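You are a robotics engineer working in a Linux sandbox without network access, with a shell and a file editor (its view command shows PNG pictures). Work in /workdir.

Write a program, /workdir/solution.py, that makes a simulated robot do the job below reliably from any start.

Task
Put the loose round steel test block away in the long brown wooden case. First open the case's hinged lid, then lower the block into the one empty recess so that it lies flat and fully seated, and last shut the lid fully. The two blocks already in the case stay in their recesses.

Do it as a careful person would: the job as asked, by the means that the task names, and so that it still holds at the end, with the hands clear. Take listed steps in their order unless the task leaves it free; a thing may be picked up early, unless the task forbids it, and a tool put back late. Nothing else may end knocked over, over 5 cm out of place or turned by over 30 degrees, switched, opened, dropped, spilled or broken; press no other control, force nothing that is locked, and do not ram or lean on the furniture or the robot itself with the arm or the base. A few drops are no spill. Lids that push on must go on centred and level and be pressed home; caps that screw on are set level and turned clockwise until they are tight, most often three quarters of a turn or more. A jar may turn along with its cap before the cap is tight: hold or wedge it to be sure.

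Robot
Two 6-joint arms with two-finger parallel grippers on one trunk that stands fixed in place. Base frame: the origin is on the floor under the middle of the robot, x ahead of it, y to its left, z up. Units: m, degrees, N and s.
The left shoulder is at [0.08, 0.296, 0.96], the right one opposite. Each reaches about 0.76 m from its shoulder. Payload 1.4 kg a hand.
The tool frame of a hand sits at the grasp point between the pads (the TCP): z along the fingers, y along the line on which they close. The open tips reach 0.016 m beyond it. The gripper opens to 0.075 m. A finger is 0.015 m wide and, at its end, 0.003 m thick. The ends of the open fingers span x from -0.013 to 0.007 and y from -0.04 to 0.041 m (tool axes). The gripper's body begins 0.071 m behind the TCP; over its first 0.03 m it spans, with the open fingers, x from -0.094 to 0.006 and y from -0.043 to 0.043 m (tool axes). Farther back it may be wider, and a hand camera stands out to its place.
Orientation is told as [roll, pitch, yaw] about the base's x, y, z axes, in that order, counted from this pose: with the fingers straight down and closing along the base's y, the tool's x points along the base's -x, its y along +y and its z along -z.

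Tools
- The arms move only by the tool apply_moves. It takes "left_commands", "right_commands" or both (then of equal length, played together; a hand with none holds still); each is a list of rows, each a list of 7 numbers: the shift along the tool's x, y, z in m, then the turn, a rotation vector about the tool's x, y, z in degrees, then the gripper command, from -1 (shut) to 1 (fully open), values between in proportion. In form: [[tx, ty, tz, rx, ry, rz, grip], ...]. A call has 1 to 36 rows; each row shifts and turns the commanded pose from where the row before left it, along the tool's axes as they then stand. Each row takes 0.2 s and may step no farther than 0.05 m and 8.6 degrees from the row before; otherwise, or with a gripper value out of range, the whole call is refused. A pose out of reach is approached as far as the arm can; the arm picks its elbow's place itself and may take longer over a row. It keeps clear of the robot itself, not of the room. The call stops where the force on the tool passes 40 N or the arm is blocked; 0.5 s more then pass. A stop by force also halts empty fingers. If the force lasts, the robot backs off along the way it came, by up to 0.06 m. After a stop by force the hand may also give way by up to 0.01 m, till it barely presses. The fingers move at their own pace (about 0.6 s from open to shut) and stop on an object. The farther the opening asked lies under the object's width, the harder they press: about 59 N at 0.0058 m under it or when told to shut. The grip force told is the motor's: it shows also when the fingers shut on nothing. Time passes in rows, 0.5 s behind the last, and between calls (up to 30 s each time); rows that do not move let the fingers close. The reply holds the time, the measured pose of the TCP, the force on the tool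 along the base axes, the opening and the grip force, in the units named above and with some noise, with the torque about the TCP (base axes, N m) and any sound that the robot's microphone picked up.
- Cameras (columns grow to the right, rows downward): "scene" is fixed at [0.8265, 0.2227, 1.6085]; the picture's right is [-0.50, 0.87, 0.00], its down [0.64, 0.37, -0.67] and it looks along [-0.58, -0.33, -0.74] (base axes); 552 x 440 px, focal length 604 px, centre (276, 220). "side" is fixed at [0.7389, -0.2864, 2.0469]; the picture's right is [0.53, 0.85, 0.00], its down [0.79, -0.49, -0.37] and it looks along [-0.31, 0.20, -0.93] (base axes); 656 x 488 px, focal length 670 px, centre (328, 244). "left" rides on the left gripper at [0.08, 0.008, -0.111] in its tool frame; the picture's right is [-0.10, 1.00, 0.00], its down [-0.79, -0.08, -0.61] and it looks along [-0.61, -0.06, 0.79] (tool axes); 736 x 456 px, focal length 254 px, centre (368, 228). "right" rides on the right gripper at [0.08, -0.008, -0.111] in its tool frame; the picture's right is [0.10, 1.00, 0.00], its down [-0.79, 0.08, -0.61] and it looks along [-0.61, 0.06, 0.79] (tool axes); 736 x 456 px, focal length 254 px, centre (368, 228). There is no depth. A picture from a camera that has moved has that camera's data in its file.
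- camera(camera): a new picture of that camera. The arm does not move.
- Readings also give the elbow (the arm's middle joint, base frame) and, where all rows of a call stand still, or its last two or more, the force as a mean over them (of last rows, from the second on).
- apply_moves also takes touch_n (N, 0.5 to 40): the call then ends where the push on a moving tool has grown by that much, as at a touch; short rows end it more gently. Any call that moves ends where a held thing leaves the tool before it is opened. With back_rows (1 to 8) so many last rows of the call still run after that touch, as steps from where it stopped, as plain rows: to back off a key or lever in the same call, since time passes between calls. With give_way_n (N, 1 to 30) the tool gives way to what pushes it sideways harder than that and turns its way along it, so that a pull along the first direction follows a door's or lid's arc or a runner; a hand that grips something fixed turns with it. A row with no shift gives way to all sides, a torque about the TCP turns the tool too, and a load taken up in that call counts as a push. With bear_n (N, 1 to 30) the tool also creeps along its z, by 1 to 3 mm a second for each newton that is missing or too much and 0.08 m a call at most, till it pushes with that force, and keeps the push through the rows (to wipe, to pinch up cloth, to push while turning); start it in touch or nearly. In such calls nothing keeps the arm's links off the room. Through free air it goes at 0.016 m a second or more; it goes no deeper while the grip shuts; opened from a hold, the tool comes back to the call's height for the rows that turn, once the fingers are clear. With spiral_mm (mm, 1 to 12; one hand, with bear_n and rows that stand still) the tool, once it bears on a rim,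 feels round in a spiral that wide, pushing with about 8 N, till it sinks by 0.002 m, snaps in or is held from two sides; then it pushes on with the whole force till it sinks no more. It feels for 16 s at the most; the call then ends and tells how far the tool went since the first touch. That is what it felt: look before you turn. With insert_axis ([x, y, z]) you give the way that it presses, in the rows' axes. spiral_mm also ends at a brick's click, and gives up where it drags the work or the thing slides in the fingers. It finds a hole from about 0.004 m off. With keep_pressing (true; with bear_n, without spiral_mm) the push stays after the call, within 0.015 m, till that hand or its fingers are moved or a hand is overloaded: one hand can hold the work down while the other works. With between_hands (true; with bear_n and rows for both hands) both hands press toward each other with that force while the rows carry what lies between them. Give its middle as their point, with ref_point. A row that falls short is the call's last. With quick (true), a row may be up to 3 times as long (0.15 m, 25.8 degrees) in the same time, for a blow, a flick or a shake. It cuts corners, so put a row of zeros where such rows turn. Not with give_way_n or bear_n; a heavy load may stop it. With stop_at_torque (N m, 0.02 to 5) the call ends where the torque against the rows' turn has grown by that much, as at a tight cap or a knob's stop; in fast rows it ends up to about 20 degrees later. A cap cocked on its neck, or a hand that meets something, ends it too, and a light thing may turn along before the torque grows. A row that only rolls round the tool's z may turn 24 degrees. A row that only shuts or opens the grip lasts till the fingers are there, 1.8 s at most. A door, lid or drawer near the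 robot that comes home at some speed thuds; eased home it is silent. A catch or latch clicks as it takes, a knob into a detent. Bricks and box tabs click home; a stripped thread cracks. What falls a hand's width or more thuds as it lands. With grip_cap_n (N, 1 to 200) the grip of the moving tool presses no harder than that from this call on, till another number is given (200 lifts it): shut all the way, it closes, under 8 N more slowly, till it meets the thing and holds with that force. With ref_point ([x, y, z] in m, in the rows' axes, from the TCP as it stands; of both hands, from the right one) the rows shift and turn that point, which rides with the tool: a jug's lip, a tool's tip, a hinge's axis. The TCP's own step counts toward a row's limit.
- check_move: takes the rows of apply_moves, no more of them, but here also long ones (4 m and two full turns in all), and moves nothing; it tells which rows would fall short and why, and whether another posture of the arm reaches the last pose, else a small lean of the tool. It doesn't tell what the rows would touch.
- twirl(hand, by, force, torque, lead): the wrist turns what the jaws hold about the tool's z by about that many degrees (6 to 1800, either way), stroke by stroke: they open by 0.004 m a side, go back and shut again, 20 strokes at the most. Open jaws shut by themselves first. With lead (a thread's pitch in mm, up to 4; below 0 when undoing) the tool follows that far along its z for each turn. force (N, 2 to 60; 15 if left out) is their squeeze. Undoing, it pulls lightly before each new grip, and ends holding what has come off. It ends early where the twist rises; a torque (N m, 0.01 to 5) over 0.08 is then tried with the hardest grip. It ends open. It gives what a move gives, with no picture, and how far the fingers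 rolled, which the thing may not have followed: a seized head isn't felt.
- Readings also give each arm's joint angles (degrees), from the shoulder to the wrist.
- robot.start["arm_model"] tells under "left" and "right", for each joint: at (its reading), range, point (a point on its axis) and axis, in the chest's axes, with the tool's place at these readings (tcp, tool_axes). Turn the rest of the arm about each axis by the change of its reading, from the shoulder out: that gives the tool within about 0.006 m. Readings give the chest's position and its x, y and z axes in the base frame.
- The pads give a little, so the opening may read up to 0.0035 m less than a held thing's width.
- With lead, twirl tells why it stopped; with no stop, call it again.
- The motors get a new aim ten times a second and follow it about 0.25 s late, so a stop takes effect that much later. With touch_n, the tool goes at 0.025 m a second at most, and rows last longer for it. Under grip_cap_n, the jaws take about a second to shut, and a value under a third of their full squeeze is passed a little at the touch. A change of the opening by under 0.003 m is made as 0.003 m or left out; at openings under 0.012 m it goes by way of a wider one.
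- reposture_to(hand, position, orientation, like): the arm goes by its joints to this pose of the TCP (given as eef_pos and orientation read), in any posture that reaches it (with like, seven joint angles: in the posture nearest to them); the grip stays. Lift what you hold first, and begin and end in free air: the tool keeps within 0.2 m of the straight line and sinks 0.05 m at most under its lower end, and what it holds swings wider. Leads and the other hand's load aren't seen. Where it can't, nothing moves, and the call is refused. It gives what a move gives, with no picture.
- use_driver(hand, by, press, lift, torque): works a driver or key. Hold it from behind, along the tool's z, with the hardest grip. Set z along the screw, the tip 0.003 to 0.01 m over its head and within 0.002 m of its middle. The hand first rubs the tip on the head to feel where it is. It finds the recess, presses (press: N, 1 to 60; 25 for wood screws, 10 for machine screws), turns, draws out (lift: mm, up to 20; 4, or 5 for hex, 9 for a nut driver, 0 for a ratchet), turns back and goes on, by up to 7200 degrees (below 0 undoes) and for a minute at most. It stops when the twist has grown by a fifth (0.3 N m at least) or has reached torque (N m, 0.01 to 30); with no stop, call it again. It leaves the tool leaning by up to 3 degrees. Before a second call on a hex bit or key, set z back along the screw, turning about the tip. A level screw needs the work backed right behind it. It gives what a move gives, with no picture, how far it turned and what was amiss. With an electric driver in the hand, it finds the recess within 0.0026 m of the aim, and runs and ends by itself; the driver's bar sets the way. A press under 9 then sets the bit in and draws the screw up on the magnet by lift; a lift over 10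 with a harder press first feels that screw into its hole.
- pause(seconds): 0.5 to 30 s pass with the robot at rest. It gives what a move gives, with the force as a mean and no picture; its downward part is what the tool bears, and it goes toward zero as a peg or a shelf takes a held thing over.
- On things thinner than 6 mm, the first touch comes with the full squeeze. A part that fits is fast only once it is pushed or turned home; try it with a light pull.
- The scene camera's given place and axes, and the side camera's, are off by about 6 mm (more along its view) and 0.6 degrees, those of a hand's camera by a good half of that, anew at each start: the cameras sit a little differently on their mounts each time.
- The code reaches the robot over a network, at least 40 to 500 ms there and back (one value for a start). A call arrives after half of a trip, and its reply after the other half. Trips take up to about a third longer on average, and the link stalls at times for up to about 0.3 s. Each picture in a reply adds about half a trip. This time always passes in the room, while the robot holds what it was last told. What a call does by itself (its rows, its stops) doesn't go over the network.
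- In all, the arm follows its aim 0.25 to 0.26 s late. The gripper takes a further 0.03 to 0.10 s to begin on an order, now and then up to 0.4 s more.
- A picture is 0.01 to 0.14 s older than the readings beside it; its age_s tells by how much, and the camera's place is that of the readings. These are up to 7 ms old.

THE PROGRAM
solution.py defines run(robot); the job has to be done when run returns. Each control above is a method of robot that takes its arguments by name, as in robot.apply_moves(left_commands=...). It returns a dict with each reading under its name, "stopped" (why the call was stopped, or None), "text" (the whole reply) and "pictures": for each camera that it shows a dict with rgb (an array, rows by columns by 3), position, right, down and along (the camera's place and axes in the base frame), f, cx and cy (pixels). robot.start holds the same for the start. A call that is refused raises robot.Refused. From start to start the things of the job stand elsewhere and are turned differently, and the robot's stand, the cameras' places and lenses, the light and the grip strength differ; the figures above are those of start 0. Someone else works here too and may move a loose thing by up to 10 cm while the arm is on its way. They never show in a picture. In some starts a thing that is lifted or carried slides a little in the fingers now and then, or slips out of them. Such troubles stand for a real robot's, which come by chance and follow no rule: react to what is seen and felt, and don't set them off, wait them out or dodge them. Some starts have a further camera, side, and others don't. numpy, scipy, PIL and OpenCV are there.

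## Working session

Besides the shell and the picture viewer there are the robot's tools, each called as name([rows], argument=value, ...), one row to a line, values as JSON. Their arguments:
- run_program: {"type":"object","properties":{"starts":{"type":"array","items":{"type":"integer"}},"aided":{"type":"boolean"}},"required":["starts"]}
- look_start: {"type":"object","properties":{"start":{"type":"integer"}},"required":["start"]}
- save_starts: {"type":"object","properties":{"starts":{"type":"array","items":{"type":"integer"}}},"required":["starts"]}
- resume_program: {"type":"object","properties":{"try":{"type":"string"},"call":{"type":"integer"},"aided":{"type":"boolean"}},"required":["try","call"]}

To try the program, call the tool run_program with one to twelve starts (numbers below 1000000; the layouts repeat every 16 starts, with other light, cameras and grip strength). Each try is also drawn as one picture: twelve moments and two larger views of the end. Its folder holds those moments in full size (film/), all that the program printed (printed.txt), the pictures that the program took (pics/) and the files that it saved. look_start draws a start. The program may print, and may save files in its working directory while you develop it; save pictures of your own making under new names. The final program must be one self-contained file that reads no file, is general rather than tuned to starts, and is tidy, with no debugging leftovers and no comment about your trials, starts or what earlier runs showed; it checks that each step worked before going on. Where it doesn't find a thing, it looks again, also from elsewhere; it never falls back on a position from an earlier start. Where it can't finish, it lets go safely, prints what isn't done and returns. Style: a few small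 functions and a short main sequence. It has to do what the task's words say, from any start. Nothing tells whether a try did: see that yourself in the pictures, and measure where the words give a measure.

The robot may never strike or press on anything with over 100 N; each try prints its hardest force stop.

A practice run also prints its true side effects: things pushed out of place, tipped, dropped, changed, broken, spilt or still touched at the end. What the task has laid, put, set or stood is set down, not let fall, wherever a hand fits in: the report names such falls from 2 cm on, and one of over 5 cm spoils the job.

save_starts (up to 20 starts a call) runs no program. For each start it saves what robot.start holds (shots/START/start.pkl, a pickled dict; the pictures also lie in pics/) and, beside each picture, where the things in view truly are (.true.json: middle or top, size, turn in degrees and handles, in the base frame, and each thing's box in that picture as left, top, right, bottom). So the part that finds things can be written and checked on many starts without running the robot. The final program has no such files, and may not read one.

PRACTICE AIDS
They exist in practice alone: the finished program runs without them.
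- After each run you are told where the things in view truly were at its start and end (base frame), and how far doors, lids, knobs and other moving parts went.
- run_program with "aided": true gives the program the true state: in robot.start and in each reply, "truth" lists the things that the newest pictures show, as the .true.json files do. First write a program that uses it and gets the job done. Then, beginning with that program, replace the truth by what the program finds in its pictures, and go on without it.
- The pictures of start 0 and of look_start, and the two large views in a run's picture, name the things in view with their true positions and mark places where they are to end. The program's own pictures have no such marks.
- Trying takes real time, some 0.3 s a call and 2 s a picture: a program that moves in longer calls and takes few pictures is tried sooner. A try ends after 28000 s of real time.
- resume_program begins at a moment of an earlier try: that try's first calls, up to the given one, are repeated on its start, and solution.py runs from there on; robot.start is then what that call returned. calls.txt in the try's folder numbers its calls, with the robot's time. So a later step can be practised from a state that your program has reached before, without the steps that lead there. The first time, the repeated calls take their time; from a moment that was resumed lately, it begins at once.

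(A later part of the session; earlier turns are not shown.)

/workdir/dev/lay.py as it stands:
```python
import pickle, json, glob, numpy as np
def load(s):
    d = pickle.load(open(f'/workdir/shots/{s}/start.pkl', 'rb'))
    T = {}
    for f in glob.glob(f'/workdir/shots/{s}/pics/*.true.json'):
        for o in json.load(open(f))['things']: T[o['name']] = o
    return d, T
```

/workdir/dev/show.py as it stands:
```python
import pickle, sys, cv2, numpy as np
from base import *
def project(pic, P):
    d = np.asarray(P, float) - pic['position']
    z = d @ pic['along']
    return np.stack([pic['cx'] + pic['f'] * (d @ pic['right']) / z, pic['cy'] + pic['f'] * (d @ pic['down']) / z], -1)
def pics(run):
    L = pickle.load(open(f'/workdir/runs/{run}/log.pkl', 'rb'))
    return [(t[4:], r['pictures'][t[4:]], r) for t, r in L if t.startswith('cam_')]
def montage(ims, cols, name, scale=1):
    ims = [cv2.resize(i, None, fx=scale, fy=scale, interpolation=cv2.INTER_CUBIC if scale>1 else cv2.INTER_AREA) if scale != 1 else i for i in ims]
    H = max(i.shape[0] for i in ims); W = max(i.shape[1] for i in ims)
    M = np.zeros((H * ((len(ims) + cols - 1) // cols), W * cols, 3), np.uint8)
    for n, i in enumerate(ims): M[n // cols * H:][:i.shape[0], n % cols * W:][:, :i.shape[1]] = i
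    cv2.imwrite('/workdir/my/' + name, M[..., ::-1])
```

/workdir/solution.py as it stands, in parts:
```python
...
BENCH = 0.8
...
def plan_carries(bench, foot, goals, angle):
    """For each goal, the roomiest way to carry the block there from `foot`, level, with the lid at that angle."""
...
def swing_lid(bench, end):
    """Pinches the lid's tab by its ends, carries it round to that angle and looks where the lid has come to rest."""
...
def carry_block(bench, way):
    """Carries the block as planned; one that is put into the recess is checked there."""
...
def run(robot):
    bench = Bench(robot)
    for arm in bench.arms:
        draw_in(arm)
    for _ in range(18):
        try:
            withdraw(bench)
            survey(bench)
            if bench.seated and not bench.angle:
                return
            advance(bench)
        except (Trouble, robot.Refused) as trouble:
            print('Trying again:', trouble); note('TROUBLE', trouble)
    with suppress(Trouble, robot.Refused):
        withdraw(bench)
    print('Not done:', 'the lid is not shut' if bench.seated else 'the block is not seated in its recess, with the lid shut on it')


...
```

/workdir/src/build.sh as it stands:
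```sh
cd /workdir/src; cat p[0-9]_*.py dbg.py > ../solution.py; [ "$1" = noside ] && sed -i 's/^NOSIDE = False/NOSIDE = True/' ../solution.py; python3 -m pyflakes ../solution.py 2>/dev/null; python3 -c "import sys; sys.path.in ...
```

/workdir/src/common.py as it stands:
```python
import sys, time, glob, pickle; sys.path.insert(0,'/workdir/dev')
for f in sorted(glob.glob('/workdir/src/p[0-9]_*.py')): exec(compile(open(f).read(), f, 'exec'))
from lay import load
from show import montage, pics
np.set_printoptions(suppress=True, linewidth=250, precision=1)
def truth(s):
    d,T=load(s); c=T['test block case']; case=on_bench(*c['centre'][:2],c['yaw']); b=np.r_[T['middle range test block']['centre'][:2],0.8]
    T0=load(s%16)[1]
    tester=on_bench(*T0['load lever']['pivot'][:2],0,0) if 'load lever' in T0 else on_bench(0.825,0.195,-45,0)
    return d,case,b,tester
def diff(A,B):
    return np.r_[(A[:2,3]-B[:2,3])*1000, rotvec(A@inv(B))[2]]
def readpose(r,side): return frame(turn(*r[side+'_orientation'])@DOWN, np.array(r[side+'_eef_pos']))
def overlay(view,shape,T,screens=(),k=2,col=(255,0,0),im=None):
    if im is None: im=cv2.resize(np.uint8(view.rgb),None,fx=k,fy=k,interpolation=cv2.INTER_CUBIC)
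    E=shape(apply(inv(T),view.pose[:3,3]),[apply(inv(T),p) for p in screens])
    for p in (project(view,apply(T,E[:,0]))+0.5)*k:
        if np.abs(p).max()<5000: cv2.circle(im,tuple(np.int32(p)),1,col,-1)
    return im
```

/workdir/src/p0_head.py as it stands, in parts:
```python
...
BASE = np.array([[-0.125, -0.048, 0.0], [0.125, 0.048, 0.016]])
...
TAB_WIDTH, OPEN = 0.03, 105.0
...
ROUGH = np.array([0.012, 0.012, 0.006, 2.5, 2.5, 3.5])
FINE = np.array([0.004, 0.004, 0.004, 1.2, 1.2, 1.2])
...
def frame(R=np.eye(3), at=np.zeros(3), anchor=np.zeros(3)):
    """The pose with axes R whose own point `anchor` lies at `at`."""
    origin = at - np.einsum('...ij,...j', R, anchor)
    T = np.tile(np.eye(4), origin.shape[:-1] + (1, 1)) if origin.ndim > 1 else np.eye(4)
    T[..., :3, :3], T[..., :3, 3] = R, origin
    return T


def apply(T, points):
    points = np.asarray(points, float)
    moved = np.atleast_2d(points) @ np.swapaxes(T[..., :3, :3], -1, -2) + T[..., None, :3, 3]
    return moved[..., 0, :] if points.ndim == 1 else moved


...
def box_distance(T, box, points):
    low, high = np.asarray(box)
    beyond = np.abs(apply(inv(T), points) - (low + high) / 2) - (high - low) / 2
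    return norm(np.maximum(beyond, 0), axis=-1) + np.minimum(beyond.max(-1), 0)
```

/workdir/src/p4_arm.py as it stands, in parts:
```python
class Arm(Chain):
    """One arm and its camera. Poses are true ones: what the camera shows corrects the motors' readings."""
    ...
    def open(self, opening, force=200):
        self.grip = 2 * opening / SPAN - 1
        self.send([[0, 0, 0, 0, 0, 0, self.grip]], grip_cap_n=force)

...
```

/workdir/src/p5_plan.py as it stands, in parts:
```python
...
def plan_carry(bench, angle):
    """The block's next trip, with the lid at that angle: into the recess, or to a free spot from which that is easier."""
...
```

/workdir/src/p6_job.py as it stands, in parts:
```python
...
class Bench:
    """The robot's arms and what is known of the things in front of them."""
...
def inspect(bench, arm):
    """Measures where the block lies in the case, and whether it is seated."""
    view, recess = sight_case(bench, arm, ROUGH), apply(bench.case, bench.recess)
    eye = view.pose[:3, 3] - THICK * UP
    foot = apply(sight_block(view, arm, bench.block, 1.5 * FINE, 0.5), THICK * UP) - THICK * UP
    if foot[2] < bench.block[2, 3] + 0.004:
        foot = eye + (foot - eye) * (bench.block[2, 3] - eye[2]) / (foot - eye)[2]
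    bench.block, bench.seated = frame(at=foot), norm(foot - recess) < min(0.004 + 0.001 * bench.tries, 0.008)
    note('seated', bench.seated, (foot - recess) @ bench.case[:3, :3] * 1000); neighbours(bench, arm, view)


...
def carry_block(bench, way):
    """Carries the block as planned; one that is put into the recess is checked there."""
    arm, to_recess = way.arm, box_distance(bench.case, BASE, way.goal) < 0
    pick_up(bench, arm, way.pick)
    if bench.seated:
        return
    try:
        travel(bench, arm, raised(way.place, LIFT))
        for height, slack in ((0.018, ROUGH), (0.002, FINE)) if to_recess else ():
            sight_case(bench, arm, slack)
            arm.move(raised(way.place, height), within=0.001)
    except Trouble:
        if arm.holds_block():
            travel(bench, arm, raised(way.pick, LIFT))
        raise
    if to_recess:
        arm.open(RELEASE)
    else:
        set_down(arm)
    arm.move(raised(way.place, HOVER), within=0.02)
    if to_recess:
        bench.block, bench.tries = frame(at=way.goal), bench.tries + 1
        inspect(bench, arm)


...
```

View /workdir/my/rep.png

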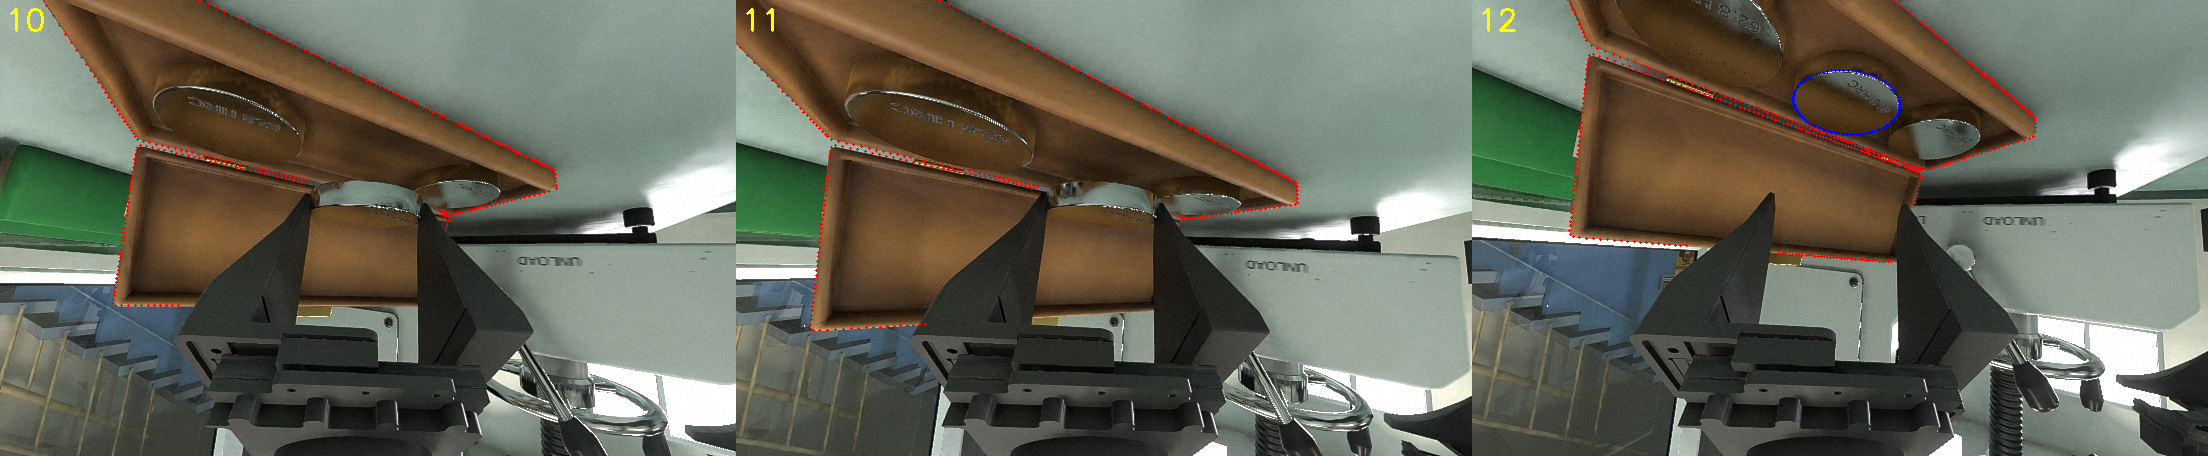

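```bash
cd /workdir/src; python3 - <<'E'
s=open('p6_job.py').read()
s=s.replace("((0.018, ROUGH), (0.002, FINE)) if","((0.018, ROUGH), (0.003, FINE), (0.002, FINE)) if")
s=s.replace("min(0.004 + 0.001 * bench.tries, 0.008)","min(0.003 + 0.001 * bench.tries, 0.008)")
open('p6_job.py','w').write(s)
E
cat > t_reach2.py <<'E'
exec(open('common.py').read())
class R: pass
Arm.calibrate=lambda *a:None
rng=np.random.default_rng(1)
for s in map(int,sys.argv[1:]):
    d,case,b,tester=truth(s); r=R(); r.start=d
    W=Bench(r); W.case,W.tester,W.angle=case,tester,OPEN
    pts=[b+rad*np.array([np.cos(a),np.sin(a),0]) for rad in (0.06,0.1) for a in np.arange(0,6.28,0.524)]
    out=[]; n=0; cnt=dict(direct=0,relay=0,shut=0,bad=0)
    for p in pts:
        t=apply(inv(tester),p)
        if box_distance(case,BASE,p)<0.035 or t[0]<-0.19+0.03 or (t[1]>-0.035): continue
        W.block=frame(at=p); w=plan_carry(W,OPEN); kind='direct' if box_distance(case,BASE,w.goal)<0 else 'relay'; e=w.ease
        if w.ease<0.15:
            c=plan_carry(W,0)
            if c.ease>w.ease+0.1: kind='shut'; e=c.ease
            if e<-0.1: kind='bad'
        cnt[kind]+=1
        if kind in('shut','bad') or e<0.2: out.append(f'{kind}({p[0]:.3f},{p[1]:.3f}){w.ease:.2f}/{e:.2f}')
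    print(s,cnt,*out,flush=True)
E
(python3 t_reach2.py 0 1 2 3 4 5 6 7 > o1.txt &  python3 t_reach2.py 8 9 10 11 12 13 14 15 > o2.txt; wait); cat o1.txt o2.txt
```

```text
0 {'direct': 21, 'relay': 0, 'shut': 0, 'bad': 0}
1 {'direct': 14, 'relay': 0, 'shut': 0, 'bad': 0}
2 {'direct': 16, 'relay': 0, 'shut': 0, 'bad': 0}
3 {'direct': 7, 'relay': 0, 'shut': 0, 'bad': 0}
4 {'direct': 14, 'relay': 0, 'shut': 0, 'bad': 0}
5 {'direct': 16, 'relay': 0, 'shut': 0, 'bad': 0}
6 {'direct': 12, 'relay': 0, 'shut': 0, 'bad': 0}
7 {'direct': 17, 'relay': 1, 'shut': 1, 'bad': 0} shut(0.459,-0.111)-1.05/0.76
8 {'direct': 16, 'relay': 0, 'shut': 0, 'bad': 0}
9 {'direct': 17, 'relay': 2, 'shut': 1, 'bad': 0} shut(0.505,-0.040)-0.23/0.74
10 {'direct': 14, 'relay': 5, 'shut': 2, 'bad': 0} shut(0.504,-0.021)-0.48/0.76 shut(0.541,0.015)0.01/0.74
11 {'direct': 16, 'relay': 0, 'shut': 0, 'bad': 0}
12 {'direct': 13, 'relay': 0, 'shut': 0, 'bad': 0}
13 {'direct': 14, 'relay': 2, 'shut': 2, 'bad': 0} shut(0.483,0.023)-0.15/0.75 shut(0.518,0.003)-1.21/0.73
14 {'direct': 21, 'relay': 0, 'shut': 0, 'bad': 0}
15 {'direct': 16, 'relay': 0, 'shut': 0, 'bad': 0}
```

```bash
cd /workdir/src; cat > hook1.py <<'E'

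_advance = advance
STEP = [0]
SPOTS = {(0.422, -0.196): (0.459, -0.111), (0.517, -0.15): (0.505, -0.04), (0.553, -0.11): (0.504, -0.021), (0.524, -0.082): (0.518, 0.003)}
def advance(bench):
    key = min(SPOTS, key=lambda k: norm(bench.case[:2, 3] - k)); spot = np.r_[SPOTS[key], BENCH] + np.r_[bench.case[:2, 3] - key, 0]
    if STEP[0] == 0:
        if norm(bench.block[:3, 3] - spot) > 0.02:
            return carry_block(bench, plan_carries(bench, bench.block[:3, 3], [spot], 0)[0])
        STEP[0] = 1
    if STEP[0] == 1:
        if bench.angle < OPEN:
            return swing_lid(bench, OPEN)
        STEP[0] = 2; print('hook done', bench.robot.last['time'])
    return _advance(bench)
E
sh build.sh; cat hook1.py >> ../solution.py; sed -i 's/for _ in range(18)/for _ in range(22)/' ../solution.py
```

```text
(no output)
```

run_program(starts=[407,409,410,413])

```text
start 407: the program ran to its end; ended at 578 s after 213 calls; force stops 0; side effects: none; picture: runs/026_start407/film.png
truly, at the start (base frame, m): block case lid middle [0.422, -0.196, 0.828], turned to -0.0 degrees (shut 0.0, open 105.0); middle range test block middle [0.409, -0.025, 0.806], turned -176.0 degrees; block case top [0.422, -0.196, 0.807], turned -4.0 degrees; handwheel middle [0.425, 0.35, 1.009], turned to -0.0 degrees (shut -1350.0, open 1560.0); anvil middle [0.428, 0.35, 1.129], slid to -0.0 (shut -0.03, open 0.035); test block case middle [0.422, -0.196, 0.808], turned -4.0 degrees; load lever middle [0.466, 0.211, 0.942], turned to -0.0 degrees (shut 0.0, open 60.0); water beaker middle [0.491, 0.716, 0.831], turned -138.0 degrees; bottle cap middle [0.497, 0.77, 0.888], turned -98.0 degrees; magnifying glass middle [0.67, -0.357, 0.809], turned 5.0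 degrees; chrome electrolyte bottle middle [0.497, 0.77, 0.847], turned -98.0 degrees
truly, at the end (base frame, m): block case lid middle [0.422, -0.196, 0.828], turned to -0.0 degrees (shut 0.0, open 105.0); middle range test block middle [0.422, -0.194, 0.813], turned 131.0 degrees; block case top [0.422, -0.195, 0.807], turned -4.0 degrees; handwheel middle [0.425, 0.35, 1.009], turned to -0.0 degrees (shut -1350.0, open 1560.0); low range test block middle [0.347, -0.19, 0.813], turned -4.0 degrees; anvil middle [0.428, 0.35, 1.129], slid to -0.0 (shut -0.03, open 0.035); load lever middle [0.466, 0.211, 0.942], turned to -0.0 degrees (shut 0.0, open 60.0); test block case middle [0.422, -0.195, 0.808], turned -4.0 degrees; high range test block middle [0.497, -0.2, 0.813], turned -4.0 degrees
truly, parts that move: block case lid turns from 0 (shut) to 105 (open) degrees: -0 at the start, -0 to 105 on the way, -0 at the end; handwheel turns from -1350 (shut) to 1560 (open) degrees: -0 at the start, -0 to -0 on the way, -0 at the end; anvil slides from -30 (shut) to 35 (open) mm: -0 at the start, -0 to -0 on the way, -0 at the end; load lever turns from 0 (shut) to 60 (open) degrees: -0 at the start, -0 to -0 on the way, -0 at the end; diamond indenter slides from 0 (shut) to 5 (open) mm: -0 at the start, -0 to -0 on the way, -0 at the end
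hook done 151.0
Trying again: the block does not show as expected
Trying again: stopped in row 29 (right hand): the held thing left the tool; the commanded pose is now the measured one
t 576.2

start 409: the program ran to its end; ended at 459 s after 210 calls; force stops 0; side effects: none; picture: runs/026_start409/film.png
truly, at the start (base frame, m): block case lid middle [0.517, -0.151, 0.828], turned to -0.0 degrees (shut 0.0, open 105.0); middle range test block middle [0.418, 0.01, 0.806], turned 40.0 degrees; block case top [0.517, -0.15, 0.807], turned 0.0 degrees; load lever middle [0.466, 0.261, 0.942], turned to -0.0 degrees (shut 0.0, open 60.0); handwheel middle [0.425, 0.4, 1.009], turned to -0.0 degrees (shut -1350.0, open 1560.0); anvil middle [0.428, 0.4, 1.129], slid to -0.0 (shut -0.03, open 0.035); test block case middle [0.517, -0.15, 0.808], turned 0.0 degrees; hardness tester power switch middle [0.328, 0.343, 1.371], turned to 10.0 degrees (shut -10.0, open 10.0); load dial middle [0.45, 0.272, 1.41], turned to 60.0 degrees (shut -60.0, open 60.0)
truly, at the end (base frame, m): block case lid middle [0.517, -0.15, 0.828], turned to -0.0 degrees (shut 0.0, open 105.0); middle range test block middle [0.517, -0.152, 0.813], turned 151.0 degrees; block case top [0.517, -0.15, 0.807], turned 0.0 degrees; handwheel middle [0.425, 0.4, 1.009], turned to -0.0 degrees (shut -1350.0, open 1560.0); load lever middle [0.466, 0.261, 0.942], turned to -0.0 degrees (shut 0.0, open 60.0); anvil middle [0.428, 0.4, 1.129], slid to -0.0 (shut -0.03, open 0.035); test block case middle [0.517, -0.15, 0.808], turned 0.0 degrees; hardness tester power switch middle [0.328, 0.343, 1.371], turned to 10.0 degrees (shut -10.0, open 10.0)
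truly, parts that move: block case lid turns from 0 (shut) to 105 (open) degrees: -0 at the start, -0 to 105 on the way, -0 at the end; load lever turns from 0 (shut) to 60 (open) degrees: -0 at the start, -0 to -0 on the way, -0 at the end; handwheel turns from -1350 (shut) to 1560 (open) degrees: -0 at the start, -0 to -0 on the way, -0 at the end; anvil slides from -30 (shut) to 35 (open) mm: -0 at the start, -0 to -0 on the way, -0 at the end; hardness tester power switch turns from -10 (shut) to 10 (open) degrees: 10 at the start, 10 to 10 on the way, 10 at the end; load dial turns from -60 (shut) to 60 (open) degrees: 60 at the start, 60 to 60 on the way, 60 at the end; diamond indenter slides from 0 (shut) to 5 (open) mm: -0 at the start, -0 to -0 on the way, -0 at the end
hook done 132.3
t 459.1

start 410: the program ran to its end; ended at 689 s after 288 calls; force stops 0; side effects: none; picture: runs/026_start410/film.png
truly, at the start (base frame, m): block case lid middle [0.553, -0.11, 0.828], turned to -0.0 degrees (shut 0.0, open 105.0); middle range test block middle [0.454, 0.065, 0.806], turned -63.0 degrees; block case top [0.553, -0.11, 0.807], turned 25.0 degrees; handwheel middle [0.475, 0.35, 1.009], turned to -0.0 degrees (shut -1350.0, open 1560.0); anvil middle [0.478, 0.35, 1.129], slid to -0.0 (shut -0.03, open 0.035); load lever middle [0.516, 0.211, 0.942], turned to -0.0 degrees (shut 0.0, open 60.0); test block case middle [0.553, -0.11, 0.808], turned 25.0 degrees; hardness tester power switch middle [0.378, 0.293, 1.371], turned to 10.0 degrees (shut -10.0, open 10.0)
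truly, at the end (base frame, m): block case lid middle [0.557, -0.106, 0.828], turned to -0.0 degrees (shut 0.0, open 105.0); block case top [0.557, -0.106, 0.807], turned 24.0 degrees; handwheel middle [0.475, 0.35, 1.009], turned to -0.0 degrees (shut -1350.0, open 1560.0); anvil middle [0.478, 0.35, 1.129], slid to -0.0 (shut -0.03, open 0.035); load lever middle [0.516, 0.211, 0.942], turned to -0.0 degrees (shut 0.0, open 60.0); hardness tester power switch middle [0.378, 0.293, 1.371], turned to 10.0 degrees (shut -10.0, open 10.0); test block case middle [0.557, -0.106, 0.808], turned 24.0 degrees
truly, parts that move: block case lid turns from 0 (shut) to 105 (open) degrees: -0 at the start, -0 to 105 on the way, -0 at the end; handwheel turns from -1350 (shut) to 1560 (open) degrees: -0 at the start, -0 to -0 on the way, -0 at the end; anvil slides from -30 (shut) to 35 (open) mm: -0 at the start, -0 to -0 on the way, -0 at the end; load lever turns from 0 (shut) to 60 (open) degrees: -0 at the start, -0 to -0 on the way, -0 at the end; hardness tester power switch turns from -10 (shut) to 10 (open) degrees: 10 at the start, 10 to 10 on the way, 10 at the end
Trying again: stopped in row 31 (right hand): the held thing left the tool; the commanded pose is now the measured one
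Trying again: the lid does not stand as expected
hook done 217.2
Trying again: stopped in row 12 (right hand): the held thing left the tool; the commanded pose is now the measured one
Trying again: stopped in row 35 (right hand): the held thing left the tool; the commanded pose is now the measured one
Trying again: the lid does not stand as expected
t 688.5

start 413: the program ran to its end; ended at 1176 s after 443 calls; force stops 0; side effects: none; picture: runs/026_start413/film.png
truly, at the start (base frame, m): block case lid middle [0.524, -0.083, 0.828], turned to -0.0 degrees (shut 0.0, open 105.0); middle range test block middle [0.431, 0.053, 0.806], turned 9.0 degrees; block case top [0.524, -0.082, 0.807], turned -6.0 degrees; load lever middle [0.466, 0.261, 0.942], turned to -0.0 degrees (shut 0.0, open 60.0); handwheel middle [0.425, 0.4, 1.009], turned to -0.0 degrees (shut -1350.0, open 1560.0); anvil middle [0.428, 0.4, 1.129], slid to -0.0 (shut -0.03, open 0.035); test block case middle [0.524, -0.082, 0.808], turned -6.0 degrees
truly, at the end (base frame, m): block case lid middle [0.525, -0.082, 0.828], turned to -0.0 degrees (shut 0.0, open 105.0); middle range test block middle [0.526, -0.079, 0.813], turned 140.0 degrees; block case top [0.525, -0.082, 0.807], turned -6.0 degrees; handwheel middle [0.425, 0.4, 1.009], turned to -0.0 degrees (shut -1350.0, open 1560.0); load lever middle [0.466, 0.261, 0.942], turned to -0.0 degrees (shut 0.0, open 60.0); anvil middle [0.428, 0.4, 1.129], slid to -0.0 (shut -0.03, open 0.035); low range test block middle [0.45, -0.074, 0.813], turned -6.0 degrees; test block case middle [0.525, -0.082, 0.808], turned -6.0 degrees
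truly, parts that move: block case lid turns from 0 (shut) to 105 (open) degrees: -0 at the start, -0 to 105 on the way, -0 at the end; load lever turns from 0 (shut) to 60 (open) degrees: -0 at the start, -0 to -0 on the way, -0 at the end; handwheel turns from -1350 (shut) to 1560 (open) degrees: -0 at the start, -0 to -0 on the way, -0 at the end; anvil slides from -30 (shut) to 35 (open) mm: -0 at the start, -0 to -0 on the way, -0 at the end; diamond indenter slides from 0 (shut) to 5 (open) mm: -0 at the start, -0 to -0 on the way, -0 at the end
hook done 187.1
Trying again: the fingers missed the block
Trying again: the right hand did not get there
Trying again: the block does not show as expected
Trying again: the block does not show as expected
Trying again: the block does not show as expected
Trying again: the block does not show as expected
Trying again: stopped in row 5 (right hand): the held thing left the tool; the commanded pose is now the measured one
Trying again: stopped in row 6 (right hand): the held thing left the tool; the commanded pose is now the measured one
t 1175.4
```

```bash
cd /workdir/src; python3 brief.py 026; python3 rep.py 026_start413 q | grep -v 'brass\|plan_route\|plan_swing\|find_case' | cut -c1-130 | sed -n 22,190p
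```

```text
407(7): l-1.14t50 | r0.76t0 relay | blk0.68 | l-1.05t50 | r0.76t20 relay | #31b0.09 | #31 T:the block does not show as | #39 True [-0.5 0.5] nb 1 2 | ~ | #47 T:LEFT
409(9): r-0.01t0 | r0.75t0 relay | r-0.48t0 | r0.74t20 relay | #35 True [-1. -2.5] nb 1 1
410(10): lid 78.0 | #11 T:LEFT | #14 T:the lid does not stand as  | r-0.48t0 | r0.75t20 relay | ~ | r-0.48t0 | r0.75t30 relay | ~ | #36 T:LEFT | lid 86.0 | #42 T:LEFT | #45 T:the lid does not stand as  | #59 True [-0.6 -1.3] nb 2 2
413(13): blk0.61 | blk0.6 | blk0.58 | r0.81t45 | #16b0.67 | #16 False [ 61.6 -20.6 14.8] nb 1 2 | #17 T:the fingers missed the blo | blk0.59 | blk0.61 | blk0.6 | r0.29t0 | #22b0.54 | #22 False [-95.1 16.] nb 1 13 | #23 T:the right hand did not get | blk0.59 | blk0.58 | blk0.59 | l-0.48t0 | l0.67t30 relay | l-1.11t50 | l0.65t30 relay | #44b0.16 | #44 T:the block does not show as | blk0.69 | l0.36t0 relay | #48b0.64 | #48 T:the block does not show as | blk0.62 | l0.39t0 relay | #52b0.60 | #53b0.02 | #53 T:the block does not show as | blk0.57 | l0.36t0 relay | #57b0.39 | #57 T:the block does not show as | blk0.58 | blk0.67 | blk0.68 | l0.41t45 relay | #67 T:LEFT | #71 T:LEFT | l0.69t10 relay | #83 False [1.9 4.4] nb 1 1 | #86 False [1.6 4.2] nb 1 2 | #91 True [0.5 1.9] nb 0 1 | ~
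find_block [ 585.2 -124.5    0. ] 0.58
plan_carry right 0.81 [526.7 -87.5 807. ] tilt 45
  grip 0.0749 0.1
 fit#16 case 0.88 n460 a105.0 [-3.   3.9 -8. ] [ 1.   3.1 -5.2]
 fit#16 block 0.67 n96 aNone [ 1.5 13.  14.8] [0.7 0.7 0. ]
seated False [ 61.6 -20.6  14.8]
nb 1 2
 fit#17 case 0.74 n493 a105.0 [ 1.4 -0.3 -0.1] [-0.4  0.1  0.2]
  grip 0.0 42.3
TROUBLE the fingers missed the block
  grip 0.0503 0.1
find_block [614.9 -62.3   0. ] 0.59
find_block [518.4  15.1   0. ] 0.61
find_block [434.8 -53.4   0. ] 0.6
plan_carry right 0.29 [525.6 -87.5 807. ] tilt 0
  grip 0.0749 0.1
 fit#22 case 0.98 n206 a105.0 [ 2.6  5.9 -2.4] [-1.9  1.9 -4.6]
 fit#22 block 0.54 n96 aNone [ -3.9 -10.6   2.8] [-1.2  0.7  0. ]
seated False [-95.1  16.    0. ]
nb 1 13
 fit#23 case 0.99 n228 a105.0 [ 0.1 -1.  -0.2] [-0.3  0.  -0. ]
TROUBLE the right hand did not get there
find_block [618.9 -64.3   0. ] 0.59
find_block [ 668.2 -292.     0. ] 0.58
find_block [512.5   9.1   0. ] 0.59
plan_carry left -0.48 [526.7 -87.5 807. ] tilt 0
plan_carry left 0.67 [526.9  98.2 800. ] tilt 30
  grip 0.0499 0.1
 fit#28 case 0.90 n486 a105.0 [ 3.   4.8 -6.7] [ 0.1  4.7 -4.2]
 fit#29 case 0.95 n577 a105.0 [1.1 0.9 0.6] [-0.2 -0.4 -0.1]
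 fit#30 case 0.84 n595 a105.0 [-1.4 -0.9  0.8] [-0.5 -0.2 -0.4]
  grip 0.0296 17.7
  grip 0.0445 0.0
 fit#31 case 0.80 n206 a0.0 [-5.4 -0.4 -0.8] [0.1 0.6 0.8]
lid 0.0
find_block [514.5   5.1   0. ] 0.96
plan_carry left -1.11 [526.7 -81.9 807. ] tilt 50
plan_carry left 0.65 [486.7 137.9 800. ] tilt 30
  grip 0.0749 0.1
 fit#34 block 0.97 n96 aNone [-2.7 -9.   5.1] [-4.7  0.3  0. ]
 fit#35 block 0.93 n96 aNone [1.8 1.5 1.4] [-0.2 -0.2 -0. ]
  grip 0.0624 59.6
  grip 0.0722 0.1
find_block [489.7 133.    0. ] 0.94
plan_carry right 0.82 [526.7 -81.7 807. ] tilt 40
  grip 0.0495 0.0
 fit#38 case 0.96 n258 a0.0 [-4.1  0.4 -6.2] [-0.5  4.6 -2.2]
 fit#39 case 0.90 n266 a0.0 [1.3 1.  0.8] [ 0.1 -0.1  0.6]
 fit#40 case 0.78 n208 a0.0 [ 0.5 -1.4  0.1] [-0. -0. -0.]
  grip 0.0296 17.9
  grip 0.0449 0.0
 fit#41 case 0.78 n569 a105.0 [ 0.1 -0.1  0.7] [ 0.  -0.4 -0.4]
lid 105.0
find_block [493.7 131.    0. ] 0.92
plan_carry right 0.82 [526.5 -83.3 807. ] tilt 40
  grip 0.0749 0.0
 fit#44 block 0.16 n96 aNone [-18.1 -15.3  -7.5] [-0.8  0.9 -0. ]
TROUBLE the block does not show as expected
find_block [482.2  58.9   0. ] 0.69
find_block [478.2  50.9   0. ] 0.88
plan_carry left 0.36 [486.9  97.9 800. ] tilt 0
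  grip 0.0749 0.1
 fit#48 block 0.64 n96 aNone [ 2.5 -3.   3.2] [0.1 0.2 0. ]
TROUBLE the block does not show as expected
find_block [480.2  58.9   0. ] 0.62
find_block [478.2  52.9   0. ] 0.86
plan_carry left 0.39 [486.9  97.9 800. ] tilt 0
  grip 0.0749 0.0
 fit#52 block 0.60 n96 aNone [ 3.1 -1.4 -1.2] [-0.7 -0.7  0. ]
 fit#53 block 0.02 n96 aNone [5.7 1.2 1.3] [ 0.  -0.2  0. ]
TROUBLE the block does not show as expected
find_block [436.8 -43.3   0. ] 0.57
find_block [480.2  52.9   0. ] 0.79
plan_carry left 0.36 [486.9  97.9 800. ] tilt 0
  grip 0.0749 0.0
 fit#57 block 0.39 n96 aNone [ 1.  -1.7  0.1] [-0.3 -0.3  0. ]
TROUBLE the block does not show as expected
find_block [436.8 -43.3   0. ] 0.58
find_block [482.2  50.9   0. ] 0.67
find_block [474.2  46.9   0. ] 0.68
plan_carry left 0.41 [486.9  97.9 800. ] tilt 45
  grip 0.0749 0.0
 fit#62 block 0.82 n96 aNone [7.2 4.2 6.3] [-2.8  0.  -0. ]
 fit#63 block 0.98 n96 aNone [ 0.3 -0.9  0.7] [-0.8 -0.3 -0. ]
  grip 0.062 59.5
  grip 0.0722 0.1
find_block [487.9 101.    0. ] 0.81
plan_carry right 0.82 [526.5 -81.7 807. ] tilt 40
  grip 0.0749 0.1
 fit#66 block 0.88 n96 aNone [ 0.8  1.2 -2.6] [-0.4  1.5  0. ]
 fit#67 block 0.88 n96 aNone [ 1.5 -1.3  0.1] [ 0.3 -0.2  0. ]
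  grip 0.0628 59.2
   !! 867.7 stopped in row 5 (right hand): the held thing left the tool; the commanded pose is now the measured one ['stopped in r
TROUBLE stopped in row 5 (right hand): the held thing left the tool; the commanded pose is now the measured one
  grip 0.0495 0.1
find_block [475.9 102.9   0. ] 0.83
plan_carry right 0.82 [526.5 -81.7 807. ] tilt 40
  grip 0.0745 0.0
 fit#70 block 0.94 n96 aNone [ 3.4 -4.4 -2.7] [-0.4  1.7  0. ]
 fit#71 block 0.85 n96 aNone [ 1.1 -0.1  0.8] [ 0.3 -0.5 -0. ]
  grip 0.0632 59.1
   !! 904.5 stopped in row 6 (right hand): the held thing left the tool; the commanded pose is now the measured one ['stopped in r
TROUBLE stopped in row 6 (right hand): the held thing left the tool; the commanded pose is now the measured one
  grip 0.0495 0.0
find_block [470.   90.8   0. ] 0.78
plan_carry left 0.69 [446.7 137.7 800. ] tilt 10
  grip 0.0749 0.0
 fit#74 block 0.95 n96 aNone [-0.6 -4.7 -0.9] [-2.3 -0.2  0. ]
 fit#75 block 0.99 n96 aNone [0.7 2.  2. ] [-0.2  0.1 -0. ]
  grip 0.0632 58.5
  grip 0.0718 0.1
find_block [447.7 136.7   0. ] 0.91
plan_carry right 0.82 [526.5 -83.3 807. ] tilt 40
  grip 0.0745 0.0
 fit#78 block 0.87 n96 aNone [-3.3 -0.9 -1.9] [-0.5  2.4  0. ]
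 fit#79 block 0.84 n96 aNone [ 1.6 -1.3 -1.1] [ 0.2 -0.4  0. ]
  grip 0.062 58.8
 fit#80 case 0.80 n342 a105.0 [-0.1  1.7 -4. ] [ 0.6  1.2 -2.7]
 fit#81 case 0.82 n331 a105.0 [-1.4  2.4  0.7] [-0.1  0.1  0.3]
 fit#82 case 0.85 n318 a105.0 [-0.3  0.1 -0.8] [-0.1  0.1  0. ]
  grip 0.0722 0.1
 fit#83 case 0.80 n441 a105.0 [ 0.8 -1.5  1. ] [0.4 0.1 0.1]
 fit#83 block 0.82 n96 aNone [1.6 2.8 1.2] [ 0.5 -0.1  0. ]
seated False [1.9 4.4 0. ]
nb 1 1
find_block [527.  -80.8   0. ] 0.91
plan_carry right 0.81 [526.5 -83.3 807. ] tilt 45
  grip 0.0749 0.2
 fit#86 case 0.82 n448 a105.0 [ 0.5  1.9 -8.2] [ 1.   3.4 -2.3]
 fit#86 block 0.93 n96 aNone [ 2.4  2.7 -0.7] [ 0.9 -0.9  0. ]
seated False [1.6 4.2 0. ]
nb 1 2
 fit#87 case 0.71 n414 a105.0 [-0.1  0.3 -0.1] [-0.5 -0.2 -0.2]
  grip 0.0632 58.7
 fit#88 case 0.78 n352 a105.0 [0.3 0.4 0.9] [-0.   0.1  0.1]
 fit#89 case 0.80 n326 a105.0 [ 0.5 -0.9 -0.1] [ 0.2 -0.2 -0.2]
 fit#90 case 0.73 n317 a105.0 [0.1 0.2 0.1] [-0.3  0.1  0.2]
  grip 0.0722 0.1
 fit#91 case 0.80 n456 a105.0 [-0.7 -1.  -0.5] [0.4 0.2 0.1]
 fit#91 block 0.82 n96 aNone [0.5 1.6 0.3] [ 0.5 -0.6 -0. ]
seated True [0.5 1.9 0. ]
nb 0 1
  grip 0.0499 0.1
 fit#94 case 0.90 n500 a105.0 [ 0.3  2.6 -6.5] [ 0.2  4.5 -1.4]
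 fit#95 case 0.95 n569 a105.0 [-0.2 -0.5  1.7] [-0.3 -0.1  0. ]
 fit#96 case 0.84 n598 a105.0 [-1.1 -0.7  0.4] [-0.4 -0.4 -0.6]
  grip 0.0296 17.6
   !! 1160.3 None ['heard: thud']
  grip 0.0449 0.0
 fit#97 case 0.81 n205 a0.0 [ 0.1 -0.3 -1.6] [-0.   0.5  0.3]
lid 0.0
```

```bash
cd /workdir/src; python3 rep.py 026_start413 q 12 13 14 15 16 22 45 46 47 48 52 53 57 62 63 >/dev/null
```

```text
(no output)
```

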